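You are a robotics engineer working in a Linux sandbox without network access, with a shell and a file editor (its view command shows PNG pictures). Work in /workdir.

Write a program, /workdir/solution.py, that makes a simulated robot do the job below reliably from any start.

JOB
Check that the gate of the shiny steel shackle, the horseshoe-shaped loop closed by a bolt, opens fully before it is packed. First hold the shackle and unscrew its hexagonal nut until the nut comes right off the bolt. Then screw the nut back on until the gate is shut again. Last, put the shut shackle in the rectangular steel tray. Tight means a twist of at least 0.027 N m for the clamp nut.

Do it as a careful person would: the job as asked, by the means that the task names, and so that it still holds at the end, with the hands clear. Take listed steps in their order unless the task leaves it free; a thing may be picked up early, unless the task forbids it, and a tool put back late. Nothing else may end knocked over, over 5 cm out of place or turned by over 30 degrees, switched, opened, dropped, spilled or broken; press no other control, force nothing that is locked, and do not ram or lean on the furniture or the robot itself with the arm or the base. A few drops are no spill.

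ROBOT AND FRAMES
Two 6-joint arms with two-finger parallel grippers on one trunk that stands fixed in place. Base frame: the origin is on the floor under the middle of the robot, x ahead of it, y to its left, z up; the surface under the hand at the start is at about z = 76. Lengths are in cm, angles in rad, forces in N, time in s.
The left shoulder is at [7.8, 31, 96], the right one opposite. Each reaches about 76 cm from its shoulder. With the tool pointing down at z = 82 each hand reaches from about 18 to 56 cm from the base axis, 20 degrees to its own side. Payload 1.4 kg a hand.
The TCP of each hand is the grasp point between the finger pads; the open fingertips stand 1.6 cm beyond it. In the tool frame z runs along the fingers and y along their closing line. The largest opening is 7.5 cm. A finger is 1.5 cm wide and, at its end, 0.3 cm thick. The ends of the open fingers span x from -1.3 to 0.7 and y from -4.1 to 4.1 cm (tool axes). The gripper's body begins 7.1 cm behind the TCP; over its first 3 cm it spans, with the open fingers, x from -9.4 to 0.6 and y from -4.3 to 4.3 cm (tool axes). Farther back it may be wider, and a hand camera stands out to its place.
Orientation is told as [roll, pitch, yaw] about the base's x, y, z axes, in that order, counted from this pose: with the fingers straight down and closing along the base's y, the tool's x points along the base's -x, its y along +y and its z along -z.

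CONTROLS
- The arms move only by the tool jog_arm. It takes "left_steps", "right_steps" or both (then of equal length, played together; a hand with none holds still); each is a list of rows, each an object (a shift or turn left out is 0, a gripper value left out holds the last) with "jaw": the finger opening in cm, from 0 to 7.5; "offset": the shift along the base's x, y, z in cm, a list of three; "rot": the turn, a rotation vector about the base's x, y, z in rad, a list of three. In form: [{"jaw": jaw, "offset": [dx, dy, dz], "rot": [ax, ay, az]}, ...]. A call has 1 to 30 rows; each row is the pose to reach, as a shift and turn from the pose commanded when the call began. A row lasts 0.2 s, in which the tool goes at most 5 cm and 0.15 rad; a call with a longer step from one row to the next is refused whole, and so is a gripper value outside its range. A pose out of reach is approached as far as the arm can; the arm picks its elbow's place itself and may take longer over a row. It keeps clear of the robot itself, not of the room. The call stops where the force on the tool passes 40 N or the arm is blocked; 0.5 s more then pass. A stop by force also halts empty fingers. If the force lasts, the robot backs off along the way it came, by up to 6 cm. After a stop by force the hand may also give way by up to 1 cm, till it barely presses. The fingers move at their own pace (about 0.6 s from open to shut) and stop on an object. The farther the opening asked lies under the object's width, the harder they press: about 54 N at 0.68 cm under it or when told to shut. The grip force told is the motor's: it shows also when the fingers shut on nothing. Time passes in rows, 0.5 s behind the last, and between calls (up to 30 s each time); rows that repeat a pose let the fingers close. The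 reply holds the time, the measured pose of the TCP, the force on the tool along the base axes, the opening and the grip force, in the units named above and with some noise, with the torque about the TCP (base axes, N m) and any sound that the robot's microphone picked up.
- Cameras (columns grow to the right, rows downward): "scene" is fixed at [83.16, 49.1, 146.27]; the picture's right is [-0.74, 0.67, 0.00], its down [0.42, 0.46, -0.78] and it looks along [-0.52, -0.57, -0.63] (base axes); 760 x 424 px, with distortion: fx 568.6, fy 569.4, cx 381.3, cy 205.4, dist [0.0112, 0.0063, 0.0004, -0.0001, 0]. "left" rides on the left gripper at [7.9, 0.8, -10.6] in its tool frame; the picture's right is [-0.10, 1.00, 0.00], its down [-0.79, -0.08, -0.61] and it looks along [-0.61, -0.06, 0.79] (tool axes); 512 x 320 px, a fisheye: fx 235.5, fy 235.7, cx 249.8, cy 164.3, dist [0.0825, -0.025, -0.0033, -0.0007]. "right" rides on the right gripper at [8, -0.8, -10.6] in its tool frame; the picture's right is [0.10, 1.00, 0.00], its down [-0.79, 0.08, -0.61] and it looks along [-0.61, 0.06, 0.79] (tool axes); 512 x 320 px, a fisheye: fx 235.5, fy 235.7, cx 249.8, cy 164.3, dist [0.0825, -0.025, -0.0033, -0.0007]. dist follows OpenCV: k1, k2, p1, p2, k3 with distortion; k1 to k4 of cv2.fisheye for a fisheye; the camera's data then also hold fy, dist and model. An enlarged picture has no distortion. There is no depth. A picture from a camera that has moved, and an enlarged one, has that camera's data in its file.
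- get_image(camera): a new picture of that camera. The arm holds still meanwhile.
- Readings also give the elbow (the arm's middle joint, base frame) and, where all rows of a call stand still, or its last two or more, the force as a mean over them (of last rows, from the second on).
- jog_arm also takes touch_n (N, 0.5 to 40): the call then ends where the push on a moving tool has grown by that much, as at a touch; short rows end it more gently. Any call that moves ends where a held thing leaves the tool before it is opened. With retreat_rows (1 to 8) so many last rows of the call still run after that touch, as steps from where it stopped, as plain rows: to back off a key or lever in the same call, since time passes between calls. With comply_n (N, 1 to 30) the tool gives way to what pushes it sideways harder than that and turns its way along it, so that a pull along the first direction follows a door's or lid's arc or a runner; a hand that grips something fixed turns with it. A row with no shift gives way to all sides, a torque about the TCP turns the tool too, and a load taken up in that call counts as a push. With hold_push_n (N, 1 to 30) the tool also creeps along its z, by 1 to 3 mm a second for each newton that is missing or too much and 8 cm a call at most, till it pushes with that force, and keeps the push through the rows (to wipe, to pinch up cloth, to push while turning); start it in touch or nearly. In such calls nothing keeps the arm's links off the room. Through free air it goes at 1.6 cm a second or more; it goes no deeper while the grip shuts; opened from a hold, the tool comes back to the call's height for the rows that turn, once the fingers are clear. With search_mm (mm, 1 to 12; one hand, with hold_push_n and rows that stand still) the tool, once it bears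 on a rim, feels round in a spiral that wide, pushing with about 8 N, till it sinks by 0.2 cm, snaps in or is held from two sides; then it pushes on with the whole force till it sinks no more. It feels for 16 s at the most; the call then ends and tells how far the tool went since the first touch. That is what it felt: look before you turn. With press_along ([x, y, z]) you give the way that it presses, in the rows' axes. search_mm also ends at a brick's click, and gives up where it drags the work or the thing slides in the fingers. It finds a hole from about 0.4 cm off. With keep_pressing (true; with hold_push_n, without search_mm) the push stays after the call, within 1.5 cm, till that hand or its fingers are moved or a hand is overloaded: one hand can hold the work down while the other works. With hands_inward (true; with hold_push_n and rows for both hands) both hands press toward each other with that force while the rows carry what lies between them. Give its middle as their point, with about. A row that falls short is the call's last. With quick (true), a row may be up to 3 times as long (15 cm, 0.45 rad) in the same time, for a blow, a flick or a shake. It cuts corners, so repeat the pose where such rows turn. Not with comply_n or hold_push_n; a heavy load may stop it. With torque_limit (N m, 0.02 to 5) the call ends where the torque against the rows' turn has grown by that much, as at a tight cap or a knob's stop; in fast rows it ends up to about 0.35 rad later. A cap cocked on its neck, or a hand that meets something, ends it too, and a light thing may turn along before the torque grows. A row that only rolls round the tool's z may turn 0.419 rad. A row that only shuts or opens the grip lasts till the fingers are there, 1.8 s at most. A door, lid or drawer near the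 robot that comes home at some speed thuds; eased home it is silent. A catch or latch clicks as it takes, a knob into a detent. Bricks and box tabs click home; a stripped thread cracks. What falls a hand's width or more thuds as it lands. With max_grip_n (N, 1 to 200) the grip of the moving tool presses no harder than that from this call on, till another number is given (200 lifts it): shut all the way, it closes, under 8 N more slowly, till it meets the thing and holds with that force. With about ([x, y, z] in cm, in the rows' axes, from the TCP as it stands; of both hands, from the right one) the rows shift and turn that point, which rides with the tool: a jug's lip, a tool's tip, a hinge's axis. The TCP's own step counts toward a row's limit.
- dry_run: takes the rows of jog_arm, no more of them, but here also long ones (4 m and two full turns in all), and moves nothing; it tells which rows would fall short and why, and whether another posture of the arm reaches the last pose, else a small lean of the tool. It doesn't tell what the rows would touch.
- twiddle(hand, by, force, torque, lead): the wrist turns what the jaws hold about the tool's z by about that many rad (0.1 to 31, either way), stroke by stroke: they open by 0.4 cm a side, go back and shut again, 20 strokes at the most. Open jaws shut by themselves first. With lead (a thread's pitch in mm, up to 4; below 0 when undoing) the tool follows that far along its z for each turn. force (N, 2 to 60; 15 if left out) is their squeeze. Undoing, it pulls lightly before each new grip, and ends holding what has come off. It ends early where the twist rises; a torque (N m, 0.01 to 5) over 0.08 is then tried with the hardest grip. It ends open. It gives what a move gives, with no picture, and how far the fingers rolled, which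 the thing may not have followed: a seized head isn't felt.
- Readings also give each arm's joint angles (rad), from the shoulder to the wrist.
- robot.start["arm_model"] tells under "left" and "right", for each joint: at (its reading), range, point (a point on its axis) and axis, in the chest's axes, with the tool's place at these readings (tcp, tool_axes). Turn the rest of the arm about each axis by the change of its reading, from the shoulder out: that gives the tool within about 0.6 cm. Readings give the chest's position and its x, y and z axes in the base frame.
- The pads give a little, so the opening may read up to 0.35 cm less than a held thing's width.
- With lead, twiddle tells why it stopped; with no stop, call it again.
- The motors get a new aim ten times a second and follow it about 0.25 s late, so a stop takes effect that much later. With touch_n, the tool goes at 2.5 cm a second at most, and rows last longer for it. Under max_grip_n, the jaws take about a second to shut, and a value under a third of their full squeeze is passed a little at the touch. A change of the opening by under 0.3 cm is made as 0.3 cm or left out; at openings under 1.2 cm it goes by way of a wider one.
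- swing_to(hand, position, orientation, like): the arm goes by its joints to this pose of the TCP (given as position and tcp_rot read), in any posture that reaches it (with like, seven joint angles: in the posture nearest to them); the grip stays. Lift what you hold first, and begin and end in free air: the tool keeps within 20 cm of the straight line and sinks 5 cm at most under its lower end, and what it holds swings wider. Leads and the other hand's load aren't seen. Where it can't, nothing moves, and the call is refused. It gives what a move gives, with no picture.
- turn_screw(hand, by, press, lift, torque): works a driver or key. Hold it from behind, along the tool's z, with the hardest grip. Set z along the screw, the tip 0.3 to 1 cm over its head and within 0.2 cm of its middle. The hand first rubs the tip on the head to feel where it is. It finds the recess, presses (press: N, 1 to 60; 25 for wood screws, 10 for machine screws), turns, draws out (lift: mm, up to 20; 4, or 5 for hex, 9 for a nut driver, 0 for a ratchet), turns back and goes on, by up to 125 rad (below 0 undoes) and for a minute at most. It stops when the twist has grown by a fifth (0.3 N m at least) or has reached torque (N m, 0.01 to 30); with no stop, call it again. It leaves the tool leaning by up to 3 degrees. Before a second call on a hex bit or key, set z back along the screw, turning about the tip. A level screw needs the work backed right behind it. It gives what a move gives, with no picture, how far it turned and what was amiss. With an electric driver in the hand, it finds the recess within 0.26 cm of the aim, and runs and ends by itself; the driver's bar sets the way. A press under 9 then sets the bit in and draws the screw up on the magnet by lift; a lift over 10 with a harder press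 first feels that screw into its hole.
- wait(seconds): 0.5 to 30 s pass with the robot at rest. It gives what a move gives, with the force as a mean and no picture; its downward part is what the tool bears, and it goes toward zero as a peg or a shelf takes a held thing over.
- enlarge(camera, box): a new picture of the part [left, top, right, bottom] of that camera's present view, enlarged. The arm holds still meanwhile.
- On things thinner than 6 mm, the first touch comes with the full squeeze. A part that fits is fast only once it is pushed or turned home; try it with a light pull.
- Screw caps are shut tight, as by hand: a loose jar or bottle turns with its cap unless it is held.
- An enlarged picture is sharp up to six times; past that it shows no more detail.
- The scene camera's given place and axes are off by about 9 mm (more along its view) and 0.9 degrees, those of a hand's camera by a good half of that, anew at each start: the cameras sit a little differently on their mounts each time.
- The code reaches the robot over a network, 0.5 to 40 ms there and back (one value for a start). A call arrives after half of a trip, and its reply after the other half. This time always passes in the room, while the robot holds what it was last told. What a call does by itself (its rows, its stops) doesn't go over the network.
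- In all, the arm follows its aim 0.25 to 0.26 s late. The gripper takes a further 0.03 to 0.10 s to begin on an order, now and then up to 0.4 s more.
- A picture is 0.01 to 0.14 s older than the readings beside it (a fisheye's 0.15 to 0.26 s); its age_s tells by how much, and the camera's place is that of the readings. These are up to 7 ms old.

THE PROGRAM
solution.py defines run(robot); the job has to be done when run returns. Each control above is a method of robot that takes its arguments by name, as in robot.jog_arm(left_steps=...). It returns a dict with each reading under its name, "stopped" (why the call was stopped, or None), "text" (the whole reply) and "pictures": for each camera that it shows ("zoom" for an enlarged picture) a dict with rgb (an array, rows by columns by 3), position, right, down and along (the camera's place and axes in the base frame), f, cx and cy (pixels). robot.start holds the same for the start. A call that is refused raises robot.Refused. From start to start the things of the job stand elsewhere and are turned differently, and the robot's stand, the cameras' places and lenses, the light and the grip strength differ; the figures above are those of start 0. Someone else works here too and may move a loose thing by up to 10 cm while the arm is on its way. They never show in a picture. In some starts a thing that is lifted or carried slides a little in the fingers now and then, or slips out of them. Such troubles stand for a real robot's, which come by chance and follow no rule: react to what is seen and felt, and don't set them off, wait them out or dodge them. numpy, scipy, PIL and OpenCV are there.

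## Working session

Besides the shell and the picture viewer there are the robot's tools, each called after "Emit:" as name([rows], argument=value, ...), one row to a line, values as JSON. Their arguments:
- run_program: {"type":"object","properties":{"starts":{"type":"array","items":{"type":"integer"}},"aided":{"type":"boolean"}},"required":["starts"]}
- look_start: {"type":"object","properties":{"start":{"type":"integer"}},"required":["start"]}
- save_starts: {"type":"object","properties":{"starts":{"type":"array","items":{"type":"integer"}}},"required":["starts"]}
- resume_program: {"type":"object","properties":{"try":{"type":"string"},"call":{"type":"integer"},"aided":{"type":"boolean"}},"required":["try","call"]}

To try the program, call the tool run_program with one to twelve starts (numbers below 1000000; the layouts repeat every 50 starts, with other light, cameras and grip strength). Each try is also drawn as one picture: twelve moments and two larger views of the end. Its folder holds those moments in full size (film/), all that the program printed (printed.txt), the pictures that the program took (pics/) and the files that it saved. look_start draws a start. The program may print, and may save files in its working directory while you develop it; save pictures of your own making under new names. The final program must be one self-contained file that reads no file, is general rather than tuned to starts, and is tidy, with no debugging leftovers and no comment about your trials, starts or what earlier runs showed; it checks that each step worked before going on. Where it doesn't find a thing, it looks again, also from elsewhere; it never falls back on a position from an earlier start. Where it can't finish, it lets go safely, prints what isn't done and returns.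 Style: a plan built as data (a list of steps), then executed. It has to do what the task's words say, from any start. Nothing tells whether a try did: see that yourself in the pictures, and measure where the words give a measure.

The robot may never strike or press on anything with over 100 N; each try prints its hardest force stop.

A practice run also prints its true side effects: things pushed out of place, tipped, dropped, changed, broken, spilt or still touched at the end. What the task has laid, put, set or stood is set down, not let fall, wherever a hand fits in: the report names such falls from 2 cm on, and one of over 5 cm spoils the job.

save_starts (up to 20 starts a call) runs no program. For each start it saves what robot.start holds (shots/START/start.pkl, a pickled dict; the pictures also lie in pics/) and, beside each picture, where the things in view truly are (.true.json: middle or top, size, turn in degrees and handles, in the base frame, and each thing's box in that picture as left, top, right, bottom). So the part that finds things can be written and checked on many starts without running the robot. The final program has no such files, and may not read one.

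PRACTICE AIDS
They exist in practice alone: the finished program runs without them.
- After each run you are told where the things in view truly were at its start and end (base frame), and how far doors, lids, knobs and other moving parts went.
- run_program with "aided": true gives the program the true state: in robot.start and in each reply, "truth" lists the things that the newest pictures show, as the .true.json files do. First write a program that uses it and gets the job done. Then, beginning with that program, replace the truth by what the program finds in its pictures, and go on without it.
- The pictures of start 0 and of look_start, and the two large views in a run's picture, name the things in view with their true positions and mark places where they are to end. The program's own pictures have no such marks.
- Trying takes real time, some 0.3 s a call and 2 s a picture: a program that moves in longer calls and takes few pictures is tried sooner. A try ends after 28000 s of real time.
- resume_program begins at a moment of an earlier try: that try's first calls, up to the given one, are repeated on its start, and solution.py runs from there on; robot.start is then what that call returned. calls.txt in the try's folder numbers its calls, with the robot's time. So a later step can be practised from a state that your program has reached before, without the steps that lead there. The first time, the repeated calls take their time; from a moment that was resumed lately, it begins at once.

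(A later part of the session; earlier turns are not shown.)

```bash
cd /workdir && wc -l src/*.py dev/*.py && cat src/1_geom.py src/2_models.py
```

```text
    64 src/1_geom.py
   132 src/2_models.py
   243 src/3_vision.py
   169 src/4_robot.py
   471 src/5_job.py
     6 dev/L.py
    14 dev/N.py
    64 dev/arm.py
    55 dev/ba.py
    16 dev/cfg.py
    77 dev/dbg.py
    17 dev/e1.py
    16 dev/e10.py
    20 dev/e11.py
    21 dev/e12.py
    19 dev/e13.py
    16 dev/e14.py
    23 dev/e15.py
    20 dev/e2.py
    22 dev/e3.py
    28 dev/e4.py
    12 dev/e5.py
    18 dev/e6.py
    17 dev/e7.py
    22 dev/e8.py
     9 dev/e9.py
    27 dev/fba.py
    65 dev/fba2.py
    13 dev/fba3.py
     6 dev/fr.py
   121 dev/lib.py
    16 dev/mont.py
     4 dev/ov.py
    89 dev/parts.py
    14 dev/rect.py
    39 dev/res.py
    13 dev/t1.py
    24 dev/t2.py
     6 dev/t3.py
     7 dev/t4.py
     9 dev/t5.py
    17 dev/t6.py
     9 dev/t7.py
     5 dev/t8.py
    10 dev/v.py
    97 dev/vis.py
    27 dev/x1.py
    17 dev/x2.py
    19 dev/x3.py
     7 dev/x4.py
  2252 total
"""Checks that the gate of a steel shackle opens, shuts it again and lays the shackle in its tray.

One hand holds the shackle by its ring. The other unscrews the nut, takes it right off, sets it
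on again and screws it tight. The arms' readings are too coarse for that, so the hands are guided
by fitting edge models of the shackle and the nut to the pictures of their own cameras.

The steps are listed in PLAN, at the end. Lengths are in cm, angles in rad; poses are 4 x 4 matrices.
"""
from collections import Counter, namedtuple
from copy import copy
from functools import cached_property

import cv2
import numpy as np
from numpy.linalg import inv, norm
from scipy.spatial.transform import Rotation


class Setback(Exception):
    """A step did not come out as it should; the plan takes stock and tries again."""


# ----------------------------------------------------------------------------------------------
# Poses
# ----------------------------------------------------------------------------------------------

def pose(shift=(0, 0, 0), turn=(0, 0, 0)):
    """The pose with this position and this rotation (a rotation vector or a matrix)."""
    turn = np.asarray(turn, float)
    T = np.eye(4)
    T[:3, :3] = cv2.Rodrigues(turn)[0] if turn.ndim == 1 else Rotation.from_matrix(turn).as_matrix()
    T[:3, 3] = shift
    return T


def shifted(x=0, y=0, z=0):
    return pose((x, y, z))


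def turned(x=0, y=0, z=0):
    return pose(turn=(x, y, z))


def parts_of(T):
    """Position and rotation vector of a pose, as six numbers."""
    return np.r_[T[:3, 3], Rotation.from_matrix(T[:3, :3]).as_rotvec()]


def apply(T, points):
    return np.asarray(points, float) @ T[:3, :3].T + T[:3, 3]


def unit(v):
    return v / (norm(v, axis=-1, keepdims=True) + 1e-12)


def heading(v):
    return np.arctan2(v[1], v[0])


FINGERS_DOWN = turned(y=np.pi)
OVERTURNED = turned(x=np.pi)


# ----------------------------------------------------------------------------------------------
# Shapes
# ----------------------------------------------------------------------------------------------

def loft(rings, closed=False):
    """Corners and outward faces of the solid through these rings: capped, or closed on itself."""
    corners, n, count = np.vstack(rings), len(rings[0]), len(rings)
    faces = [[k * n + i, k * n + (i + 1) % n, (k + 1) % count * n + (i + 1) % n, (k + 1) % count * n + i]
             for k in range(count if closed else count - 1) for i in range(n)]
    if not closed:
        faces += [list(range(n))[::-1], list(range(len(corners) - n, len(corners)))]
    volume = sum(np.linalg.det(corners[[f[0], f[i], f[i + 1]]]) for f in faces for i in range(1, len(f) - 1))
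    return corners, [f if volume > 0 else f[::-1] for f in faces]


def lathe(profile, sides, closed=False):
    """A solid about the y axis from (radius, y) pairs."""
    a = np.arange(sides) * 2 * np.pi / sides
    return loft([np.c_[r * np.cos(a), np.full(sides, y), r * np.sin(a)] for r, y in profile], closed)


def hidden(points, eye, triangles):
    """Which points lie behind one of the triangles, seen from the eye."""
    a, b, c = (triangles - eye).transpose(1, 0, 2)
    normal = np.cross(b - a, c - a)
    depth = (normal * a).sum(1)
    a, b, c, normal, depth = (v[depth < 0] for v in (a, b, c, normal, depth))
    ray = points - eye - .06 * unit(points - eye)
    inside = (ray @ np.cross(a, b).T < 0) & (ray @ np.cross(b, c).T < 0) & (ray @ np.cross(c, a).T < 0)
    return (inside & (ray @ normal.T < depth)).any(1)


class Shape:
    """A group of solids that can tell which of its edges show from a viewpoint."""

    def __init__(self, solids, spacing=.2):
        corners, faces = [], []
        for solid_corners, solid_faces in solids:
            faces += [[i + len(corners) for i in f] for f in solid_faces]
            corners += list(solid_corners)
        self.spacing = spacing
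        self.corners = V = np.array(corners)
        self.normals = unit(np.array([np.cross(V[f], np.roll(V[f], -1, 0)).sum(0) for f in faces]))
        self.triangles = V[np.array([[f[0], f[i], f[i + 1]] for f in faces for i in range(1, len(f) - 1)])]
        face_of = {(f[i - 1], f[i]): k for k, f in enumerate(faces) for i in range(len(f))}
        self.edges = np.array([[i, j, k, face_of[j, i]] for (i, j), k in face_of.items() if i < j])
        self.sharp = (self.normals[self.edges[:, 2]] * self.normals[self.edges[:, 3]]).sum(1) < np.cos(.9)

    def behind(self, screen):
        """The same shape with a screen that moves along with it."""
        screened = copy(self)
        screened.triangles = np.concatenate([self.triangles, screen])
        return screened

    def outline(self, eye, screens=(), thinning=1):
        """Points on the visible silhouettes and creases, and the edges' directions there."""
        V, E = self.corners, self.edges
        first, second = (((eye - V[E[:, 0]]) * self.normals[E[:, k]]).sum(1) > 0 for k in (2, 3))
        E = E[(first != second) | (self.sharp & first)]
        counts = np.round(norm(V[E[:, 1]] - V[E[:, 0]], axis=1) / (self.spacing * thinning) + .1).astype(int)
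        along = np.concatenate([(np.arange(n) + .5) / max(n, 1) for n in counts])[:, None]
        E = np.repeat(E, counts, 0)
        runs = V[E[:, 1]] - V[E[:, 0]]
        points = V[E[:, 0]] + along * runs
        seen = ~hidden(points, eye, np.concatenate([self.triangles, *screens]))
        return points[seen], unit(runs[seen])


def shackle_solids():
    """Band, spacer, bolt and bolt head. The origin is on the bolt, midway between the ears;
    x points to the ring and y to the bolt's head."""
    outer = [(-1.207, 2.11), (-.013, 2.12), (2.278, 1.766), (3.221, 1.876), (4.082, 2.554),
             (5.194, 2.857), (6.34, 2.695), (7.343, 2.087), (8.006, 1.138), (8.243, 0)]
    inner = [(-1.201, 1.775), (-.019, 1.786), (2.246, 1.435), (3.352, 1.567), (4.228, 2.258),
             (5.216, 2.526), (6.232, 2.384), (7.111, 1.846), (7.702, 1.009), (7.909, 0)]
    outer, inner = (half + [(x, -y) for x, y in half[-2::-1]] for half in (outer, inner))
    h = 1.104
    return [loft([np.array([[*o, h], [*i, h], [*i, -h], [*o, -h]]) for o, i in zip(outer, inner)]),
            lathe([(1.474, -1.724), (1.598, -1.6), (1.598, 1.6), (1.474, 1.724)], 32),
            lathe([(.336, -3.709), (.439, -3.606), (.439, -2.1)], 20),
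            lathe([(.842, 2.183), (.842, 2.702)], 6)]


def tray_solids():
    """The origin is the middle of the tray's underside; x runs along it."""
    def ring(inset, z, radius=1.2):
        angles = np.array([k * np.pi / 2 + a for k in range(4) for a in np.linspace(1e-3, np.pi / 2 - 1e-3, 3)])
        way = np.c_[np.cos(angles), np.sin(angles)]
        return np.c_[np.sign(way) * (TRAY_SIZE[:2] / 2 - radius) + way * (radius - inset), np.full(len(way), z)]
    return [loft([ring(0, 0), ring(0, TRAY_SIZE[2]), ring(.25, TRAY_SIZE[2]), ring(.25, TRAY_FLOOR)])]


def gripper_screen(opening, margin=.08):
    """Triangles, in the tool frame, round all that the fingers and the gripper's body hide."""
    front, pad = .65 + margin, opening / 2 - margin
    solids = [loft([np.array([[front, side * pad, z], [front, side * (pad + thick + 2 * margin), z],
                              [back - margin, side * (pad + thick + 2 * margin), z], [back - margin, side * pad, z]])
                    for z, back, thick in [(1.55 + margin, -.44, .27), (-1.25, -2.95, .77), (-7.1, -8.3, 3.2)]])
              for side in (1, -1)]
    solids.append(loft([np.array([[.6, 4.3, z], [.6, -4.3, z], [-9.4, -4.3, z], [-9.4, 4.3, z]]) for z in (-7.1, -10)]))
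    return Shape(solids).triangles


def finger_outline(opening, spacing):
    """Points and directions of the finger edges that a hand's own camera sees, in the tool frame."""
    chain = np.array([(.64, 2.39, -5.08), (.64, .765, -1.25), (.65, .27, 1.56), (.6, 0, 1.51),
                      (-.44, 0, 1.5), (-1.71, 0, .09), (-5.48, .26, -4.04)]) + [0, opening / 2, 0]
    points, runs = [], []
    for side in (1, -1):
        for a, b in zip(chain[:-1] * [1, side, 1], chain[1:] * [1, side, 1]):
            n = max(2, int(norm(b - a) / spacing))
            points += [a + (k + .5) / n * (b - a) for k in range(n)]
            runs += [unit(b - a) * side] * n
    return np.array(points), np.array(runs)


BENCH = 76.
TRAY_SIZE = np.array([26., 18., 4.])
TRAY_FLOOR = .3
RING_MIDDLE = 5.19                      # x of the ring's widest place
SHACKLE_MIDDLE = (3.3, 0, 0)
LYING = shifted(z=1.6) @ turned(y=.06)  # the shackle at rest, from the surface under its bolt
PITCH = .15
NUT_SEATED = -2.62                      # y of the nut's middle: against the ear,
NUT_AT_THREAD = -3.5                    # where the thread begins to hold,
NUT_AT_TIP = -4.05                      # and against the end of the bolt

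SHACKLE = Shape(shackle_solids())
NUT = Shape([lathe([(.866, -.345), (.866, .345), (.481, .345), (.481, -.345)], 6, closed=True)], .07)
TRAY = Shape(tray_solids(), .6)
```

```bash
cd /workdir && cat src/3_vision.py src/4_robot.py
```

```text
# ----------------------------------------------------------------------------------------------
# Pictures and model fitting
# ----------------------------------------------------------------------------------------------

def sample(image, pixels):
    pixels = pixels.astype(np.float32)
    return cv2.remap(image, pixels[..., 0], pixels[..., 1], cv2.INTER_LINEAR, borderMode=cv2.BORDER_REPLICATE)


def edge_field(gray, blur):
    """Edge directions as doubled angles, so that it doesn't matter which side is the brighter."""
    gx, gy = cv2.Sobel(gray, -1, 1, 0) / 8, cv2.Sobel(gray, -1, 0, 1) / 8
    strength = gx * gx + gy * gy + .03 ** 2
    return cv2.GaussianBlur(np.dstack([(gx * gx - gy * gy) / strength, 2 * gx * gy / strength]), (0, 0), blur)


def line_field(gray):
    """The same for thin bright lines, such as the rim of a band of steel."""
    gray = cv2.GaussianBlur(gray, (0, 0), 1)
    xx, yy, xy = (-cv2.Sobel(gray, -1, *order) / 4 for order in ((2, 0), (0, 2), (1, 1)))
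    slant = np.hypot(xx - yy, 2 * xy) + 1e-6
    strength = np.clip(xx + yy, 0, slant)
    return cv2.GaussianBlur(np.dstack([xx - yy, 2 * xy]) * (strength / (strength + .02) / slant)[..., None], (0, 0), .6)


def doubled(normals):
    a, b = normals.T
    return np.c_[a * a - b * b, 2 * a * b].astype(np.float32)


class Picture:
    """A picture with its lens, its camera's pose in the base frame and what screens its view."""

    def __init__(self, data, camera=None, screens=()):
        self.data, self.rgb, self.screens = data, data['rgb'], list(screens)
        self.size = np.array(self.rgb.shape[1::-1])
        told = pose(data['position'], np.column_stack([data['right'], data['down'], data['along']]))
        self.camera = told if camera is None else camera

    def within(self, T, screens=()):
        """The same picture with the frame T for its base frame, and with more screens there."""
        back = inv(T)
        return Picture(self.data, back @ self.camera, [apply(back, s) for s in self.screens] + list(screens))

    @cached_property
    def smooth(self):
        return cv2.GaussianBlur(self.rgb.astype(np.float32), (0, 0), .8)

    @cached_property
    def gray(self):
        return np.log(self.smooth + 40).mean(2)

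    @cached_property
    def gradient(self):
        return np.dstack([cv2.Sobel(self.gray, -1, 1, 0), cv2.Sobel(self.gray, -1, 0, 1)]) / 8

    @cached_property
    def coarse_edges(self):
        return edge_field(cv2.resize(self.gray, None, fx=.5, fy=.5, interpolation=cv2.INTER_AREA), 1.2)

    def project(self, T, points):
        """Pixels of points that are given in the frame T."""
        x, y, z = np.moveaxis(apply(inv(self.camera) @ T, points), -1, 0)
        lens, k = self.data, self.data.get('dist')
        if lens.get('model') == 'fisheye':
            r = np.hypot(x, y) + 1e-12
            angle = np.arctan2(r, z)
            a = np.minimum(angle * angle, 2)
            scale = angle * (1 + a * (k[0] + a * (k[1] + a * (k[2] + a * k[3])))) / r
            x, y = x * scale, y * scale
        else:
            x, y = x / np.maximum(z, .1), y / np.maximum(z, .1)
            if k is not None:
                a = np.minimum(x * x + y * y, 1)
                scale = 1 + a * (k[0] + a * (k[1] + a * k[4]))
                x, y = x * scale, y * scale
        return np.stack([lens['f'] * x + lens['cx'], lens.get('fy', lens['f']) * y + lens['cy']], -1)

    def shows(self, pixels, border=3):
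        return ((pixels > border) & (pixels < self.size - 1 - border)).all(-1)

    def outline(self, shape, T, thinning=1):
        """The edge points of a shape at T that this camera has a free view of."""
        back = inv(T)
        return shape.outline(apply(back, self.camera[:3, 3]), [apply(back, s) for s in self.screens], thinning)

    def trace(self, T, points, runs):
        """Pixels of edge points, and the edges' normals in the picture."""
        pixels = self.project(T, points)
        return pixels, unit(self.project(T, points + .01 * runs) - pixels)[:, ::-1] * [1, -1]

    def edge_match(self, pixels, normals):
        """From 0 to 1: how clearly each pixel lies on an edge with that normal."""
        gradient = sample(self.gradient, pixels)
        across, whole = (gradient * normals).sum(-1) ** 2, (gradient * gradient).sum(-1)
        return np.maximum(4 * across - 3 * whole, 0) / (whole + .02 ** 2)

    def nearest_edges(self, pixels, normals, reach):
        """How far along its normal each pixel is from an edge, and how far that can be trusted."""
        steps = np.arange(-reach - 2, reach + 3)
        lines = pixels[:, None] + steps[:, None] * normals[:, None]
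        aside = normals[:, None, ::-1] * [-2, 2]
        colours = sum(sample(self.smooth, lines + k * aside) for k in (-1, 0, 1)) / 3
        change = (colours[:, 2:] - colours[:, :-2]) / 2
        strength = np.sqrt(change.mean(2) ** 2 + 4 * change.var(2))
        before, here, after, steps = strength[:, :-2], strength[:, 1:-1], strength[:, 2:], steps[2:-2]
        merit = ((here >= before) & (here > after)) * here / (here + 6) * np.exp(-(steps / reach) ** 2)
        best = np.arange(len(pixels)), merit.argmax(1)
        a, b, c = before[best], here[best], after[best]
        offsets = steps[best[1]] + np.clip(.5 * (a - c) / np.minimum(a - 2 * b + c, -1e-6), -.5, .5)
        return offsets, (merit[best] > 0) * b * b / (b * b + 9) * self.shows(pixels)


Fit = namedtuple('Fit', 'score pose')


def best_of(fits):
    return max(fits, key=lambda fit: fit.score, default=Fit(0, None))


def refine(pictures, outline, T, freedom, reaches):
    """Moves the pose T till outline(picture, T) lies on the pictures' edges.

    freedom tells how far T may be off along and about its own axes; reaches are the search
    widths of the rounds, in pixels. The score is the share of the outline that found an edge."""
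    first, stiffness = T, 1 / np.asarray(freedom, float) ** 2
    nudges = [pose(e[:3], e[3:]) for e in 1e-4 * np.eye(6)]
    for reach in reaches:
        found = []
        for picture in pictures:
            points, runs = outline(picture, T)
            if len(points) > 5:
                pixels, normals = picture.trace(T, points, runs)
                slopes = [((picture.project(T @ n, points) - pixels) * normals).sum(1) / 1e-4 for n in nudges]
                found.append(np.column_stack([*slopes, *picture.nearest_edges(pixels, normals, reach)]))
        if not found:
            return Fit(0, T)
        found = np.vstack(found)
        slopes, offsets, trust = found[:, :6], found[:, 6], found[:, 7]
        move, spread = np.zeros(6), max(reach / 2, 1.4)
        pull = stiffness * parts_of(inv(first) @ T)
        for width in (1.5, .75, .75, .75, .75, .75):
            weights = trust / (1 + ((offsets - slopes @ move) / (spread * width)) ** 2) ** 2 / spread ** 2
            move = np.linalg.solve(slopes.T * weights @ slopes + np.diag(stiffness), slopes.T * weights @ offsets - pull)
        T = T @ pose(move[:3], move[3:])
    return Fit(float((trust * np.exp(-.5 * (offsets - slopes @ move) ** 2)).mean()), T)


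def fit_shape(pictures, shape, T, freedom, reaches):
    return refine(pictures, lambda picture, at: picture.outline(shape, at), T, freedom, reaches)


def slide(picture, shape, T, reach):
    """Shifts a shape across an enlarged picture, by up to reach pixels, to where it matches best."""
    pixels, normals = picture.trace(T, *picture.outline(shape, T, 1.5))
    seen = picture.shows(pixels)
    if not seen.any():
        return Fit(0, T)
    r = reach // 2
    field = np.pad(picture.coarse_edges, ((r, r), (r, r), (0, 0)))
    votes = sum(field[v:v + 2 * r + 1, u:u + 2 * r + 1] * way
                for (u, v), way in zip((pixels[seen] / 2 + .25).astype(int), doubled(normals[seen]))).sum(2)
    dv, du = 2 * (np.array(np.unravel_index(votes.argmax(), votes.shape)) - r)
    middle = pixels.mean(0) - [picture.data['cx'], picture.data['cy']]
    was, now = (unit(np.r_[p, picture.data['f']]) for p in (middle, middle + [du, dv]))
    return Fit(votes.max() / len(pixels), picture.camera @ pose(turn=np.cross(was, now)) @ inv(picture.camera) @ T)


def search(picture, shape, guesses, reach, keep, freedom=(2, 2, 2, .2, .2, .2)):
    """The best fit of a shape near any of the guessed poses, whose distance may be off too."""
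    eye, slid = picture.camera[:3, 3], []
    for T in guesses:
        for farther in np.array([-1, 0, 1]) * reach / 1800:
            slid.append(slide(picture, shape, pose((T[:3, 3] - eye) * farther) @ T, reach))
    slid.sort(key=lambda fit: -fit.score)
    return best_of(fit_shape([picture], shape, fit.pose, freedom, (16, 12, 9, 7, 5, 4, 3, 3)) for fit in slid[:keep])


def scan_nut(pictures, T, shifts):
    """The best match of the nut among all its turns about its axis and these shifts in the frame T."""
    fits = []
    for turn in np.arange(16) * np.pi / 48:
        matches = [np.zeros((len(shifts), 1))]
        for picture in pictures:
            points, runs = (apply(turned(y=turn), v) for v in picture.outline(NUT, T @ turned(y=turn), 2))
            if len(points):
                pixels = picture.project(T, points + shifts[:, None])
                matches.append(picture.edge_match(pixels, picture.trace(T, points, runs)[1]))
        scores = np.hstack(matches).mean(1)
        fits.append(Fit(scores.max(), T @ pose(shifts[scores.argmax()], (0, turn, 0))))
    return best_of(fits)


def sweep_bench(picture, shape, rest, cell, turns, keep):
    """The places on the bench where the picture looks most like the shape's top, as seen from above.

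    rest is the shape's pose on a surface. The places come as level frames on the bench."""
    points, runs = shape.outline(np.array([.1, .1, 1e3]), thinning=cell / shape.spacing)
    top = points[:, 2] > np.percentile(points[:, 2], 80) - .1
    points, runs = apply(rest, points[top]), runs[top]
    middle = points.mean(0)
    x, y = np.meshgrid(np.arange(10, 90, cell), np.arange(-55, 55, cell))
    pixels = picture.project(np.eye(4), np.dstack([x, y, np.full_like(x, BENCH + middle[2])]))
    from_above = sample(picture.gray, pixels)
    field = (edge_field(from_above, 1) + 3 * line_field(from_above)) * picture.shows(pixels)[..., None]
    half = int(norm(points - middle, axis=1).max() / cell) + 2
    best, best_turn = np.full(x.shape, -np.inf), np.zeros(x.shape)
    for turn in turns:
        u, v = (np.round(apply(turned(z=turn), points - middle)[:, :2] / cell).astype(int) + half).T
        kernel = np.zeros((2 * half + 1, 2 * half + 1, 2), np.float32)
        np.add.at(kernel, (v, u), -doubled(apply(turned(z=turn), runs)[:, :2]) / len(points))
        votes = sum(cv2.filter2D(field[..., k], -1, kernel[..., k], borderType=cv2.BORDER_CONSTANT) for k in (0, 1))
        best_turn[votes > best] = turn
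        best = np.maximum(best, votes)
    places = []
    for _ in range(keep):
        at = np.unravel_index(best.argmax(), best.shape)
        places.append(Fit(best[at], shifted(x[at], y[at], BENCH) @ turned(z=best_turn[at]) @ shifted(*-middle[:2])))
        best[np.hypot(x - x[at], y - y[at]) < 6 * cell] = -np.inf
    return places


def fit_mount(pictures, openings):
    """A hand camera's true pose in the tool frame, from pictures of its own fingers.

    The pictures' cameras are given in the tool frame."""
    opening_of = dict(zip(pictures, openings))
    shift = np.zeros(3)
    for step, n in ((.25, 7), (.12, 3), (.05, 3)):
        grid = step * np.mgrid[-n:n + 1, -n:n + 1, -5:6].reshape(3, -1).T * [1, 1, 1.8]
        shifts, contrast = shift + grid @ pictures[0].camera[:3, :3].T, 0
        for picture in pictures:
            points, runs = finger_outline(opening_of[picture], .25)
            shade = np.log(np.clip(cv2.GaussianBlur(picture.smooth.mean(2), (0, 0), 1.3), 25, 110))
            aside = picture.trace(np.eye(4), points, runs)[1] * max(1.5, step * picture.data['f'] / 13)
            pixels = picture.project(np.eye(4), points + shifts[:, None])
            contrast = contrast + (sample(shade, pixels + aside) - sample(shade, pixels - aside)).mean(1)
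        shift = shifts[np.abs(contrast).argmax()]
    fit = refine(pictures, lambda picture, _: finger_outline(opening_of[picture], .12), pose(shift),
                 (.5, .5, .5, .01, .01, .01), (8, 6, 4, 3, 3, 2))
    return Fit(fit.score, inv(fit.pose) @ pictures[0].camera)


# ----------------------------------------------------------------------------------------------
# The robot
# ----------------------------------------------------------------------------------------------

class Link:
    """Passes calls on to the robot and keeps its newest readings."""

    def __init__(self, robot):
        self.robot, self.readings = robot, dict(robot.start)

    def call(self, control, **arguments):
        reply = getattr(self.robot, control)(**arguments)
        self.readings.update(reply)
        return reply


class Camera:
    """The scene camera, or the camera on an arm's hand."""

    def __init__(self, link, name, arm=None):
        self.link, self.name, self.arm = link, name, arm
        self.lens = link.robot.start['pictures'][name]
        self.mount = inv(arm.tool) @ Picture(self.lens).camera if arm else None

    def placed(self, data):
        if not self.arm:
            return Picture(data)
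        return Picture(data, self.arm.tool @ self.mount, [apply(self.arm.tool, gripper_screen(self.arm.opening))])

    def overview(self):
        return self.placed(self.link.call('get_image', camera=self.name)['pictures'][self.name])

    def close_up(self, T, points, margin):
        """An enlarged picture of these points of the frame T, with a margin (a share of their span)."""
        whole = self.placed(self.lens)
        pixels = whole.project(T, points)
        low, high = pixels.min(0), pixels.max(0)
        half = np.clip((high - low).max() * (.5 + margin), 20, whole.size[1] / 2)
        middle = np.clip((low + high) / 2, half, whole.size - half)
        box = [round(v) for v in (*(middle - half), *(middle + half))]
        return self.placed(self.link.call('enlarge', camera=self.name, box=box)['pictures']['zoom'])


class Chain:
    """The kinematics of one arm."""

    JOINTS = [0, 1, 3, 4, 5, 6]

    def __init__(self, start, side):
        model, chest = start['arm_model'][side], np.array(start['chest position'])
        self.rest, self.limits, points, axes = (np.array(model[k])[self.JOINTS] for k in ('at', 'range', 'point', 'axis'))
        self.points, self.axes = points + chest, unit(axes)
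        self.tool = pose(model['tcp'] + chest, np.transpose(model['tool_axes']))
        self.shoulder = self.points[0]

    def forward(self, angles):
        """The tool's pose and its Jacobian."""
        T, points, axes = np.eye(4), [], []
        for point, axis, angle in zip(self.points, self.axes, angles - self.rest):
            points.append(apply(T, point))
            axes.append(T[:3, :3] @ axis)
            T = T @ pose(point, axis * angle) @ pose(-point)
        T = T @ self.tool
        return T, np.hstack([np.cross(axes, T[:3, 3] - points), axes]).T

    def solve(self, T, angles=None):
        """Joint angles for the pose T, near the given ones, and by how much they miss it."""
        if angles is None:
            angles = np.array([heading(T[:3, 3] - self.shoulder) * self.axes[0, 2], .6, 1.4, .5, 1.57, 0])
        weights = np.array([1, 1, 1, 20, 20, 20])
        for _ in range(60):
            at, jacobian = self.forward(angles)
            miss = weights * np.r_[T[:3, 3] - at[:3, 3], cv2.Rodrigues(T[:3, :3] @ at[:3, :3].T)[0].ravel()]
            if norm(miss) < .005:
                break
            jacobian = weights[:, None] * jacobian
            change = np.linalg.solve(jacobian.T @ jacobian + .5 * np.eye(6), jacobian.T @ miss)
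            angles = np.clip(angles + change * .4 / max(np.abs(change).max(), .4), *self.limits.T)
        return angles, norm(miss)

    def reaches(self, *poses):
        """Whether all these poses can be taken with some room to spare in every joint."""
        solutions = (self.solve(T) for T in poses)
        return all(miss < .05 and np.abs(angles - self.limits.T).min() > .12 for angles, miss in solutions)


class Arm:
    """An arm whose commands allow for the sag and the friction of its soft joints."""

    FRICTION = np.array([.0032, .0095, .0062, .004, .004, .003])  # how far each joint trails its command

    def __init__(self, link, side):
        self.link, self.side, self.sign = link, side, 1 if side == 'left' else -1
        self.chain = Chain(link.robot.start, side)
        self.camera = Camera(link, side, self)
        self.sag, self.command = np.zeros(6), self.angles

    def reading(self, name):
        return self.link.readings[f'{self.side}_{name}']

    @property
    def tool(self):
        return pose(self.reading('position'), Rotation.from_euler('xyz', self.reading('tcp_rot')).as_matrix()) @ FINGERS_DOWN

    @property
    def opening(self):
        return self.reading('grip_width')

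    @property
    def angles(self):
        return self.chain.solve(self.tool, np.array(self.reading('joint angles'))[Chain.JOINTS])[0]

    def jog(self, rows, **options):
        return self.link.call('jog_arm', **{f'{self.side}_steps': rows}, **options)['stopped']

    def open(self, opening):
        self.jog([dict(jaw=opening)] * 2)

    def grip(self, force):
        self.jog([dict(jaw=0)] * 2, max_grip_n=force)

    def follow(self, poses, touching=False, **options):
        """Goes through the poses, a row each. Tells whether a torque limit ended the move.

        The sag is learnt from every move that isn't touching anything."""
        angles, before, rows = self.angles, self.chain.forward(self.command)[0], []
        lead = np.clip(self.command - angles - self.sag, -self.FRICTION, self.FRICTION)
        for T in poses:
            last, angles = angles, self.chain.solve(T, angles)[0]
            if not rows or norm(angles - last) > 1e-5:
                lead = self.FRICTION * np.tanh((angles - last) / .0015)
            aim = self.chain.forward(angles + self.sag + lead)[0]
            rows.append(dict(offset=(aim - before)[:3, 3].tolist(), rot=parts_of(aim @ inv(before))[3:].tolist()))
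        stopped = self.jog(rows, **options)
        self.command = self.angles + self.sag if stopped else angles + self.sag + lead
        if stopped and 'torque' not in stopped:
            raise Setback(f'the {self.side} arm was {stopped}')
        if not stopped and not touching:
            lag = self.command - self.angles - self.sag
            self.sag += lag - np.clip(lag, -self.FRICTION, self.FRICTION)
        return bool(stopped)

    def move(self, T, step=2., turn_step=.11, touching=False):
        """Goes to T in a straight line, turning the way that the joints allow, and comes to rest."""
        start, first = self.tool[:3, 3], self.angles
        last, miss = self.chain.solve(T, first if norm(parts_of(inv(T) @ self.tool)[3:]) < .5 else None)
        if miss > .5:
            raise Setback(f'the {self.side} arm cannot reach {T[:3, 3].round()}')
        swing = max(norm(self.chain.forward(angles)[1][3:] @ (last - first)) for angles in np.linspace(first, last, 4))
        count = int(max(norm(T[:3, 3] - start) / step, swing / turn_step, np.abs(last - first).max() / .11)) + 1
        poses = [pose(start + t * (T[:3, 3] - start), self.chain.forward(first + t * (last - first))[0][:3, :3])
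                 for t in np.arange(1, count + 1) / count]
        poses += poses[-1:] * (count > 1)
        for k in range(0, len(poses), 30):
            self.follow(poses[k:k + 30], touching)

    def settle(self, T, step=2.):
        """Goes to T and corrects till the readings agree with it."""
        for _ in range(4):
            miss = parts_of(inv(T) @ self.tool)
            if norm(miss[:3]) < .07 and norm(miss[3:]) < .02:
                break
            self.move(T, step)

    def rise(self, height):
        if self.tool[2, 3] < height - 1:
            self.move(shifted(z=height - self.tool[2, 3]) @ self.tool, 1.2)
```

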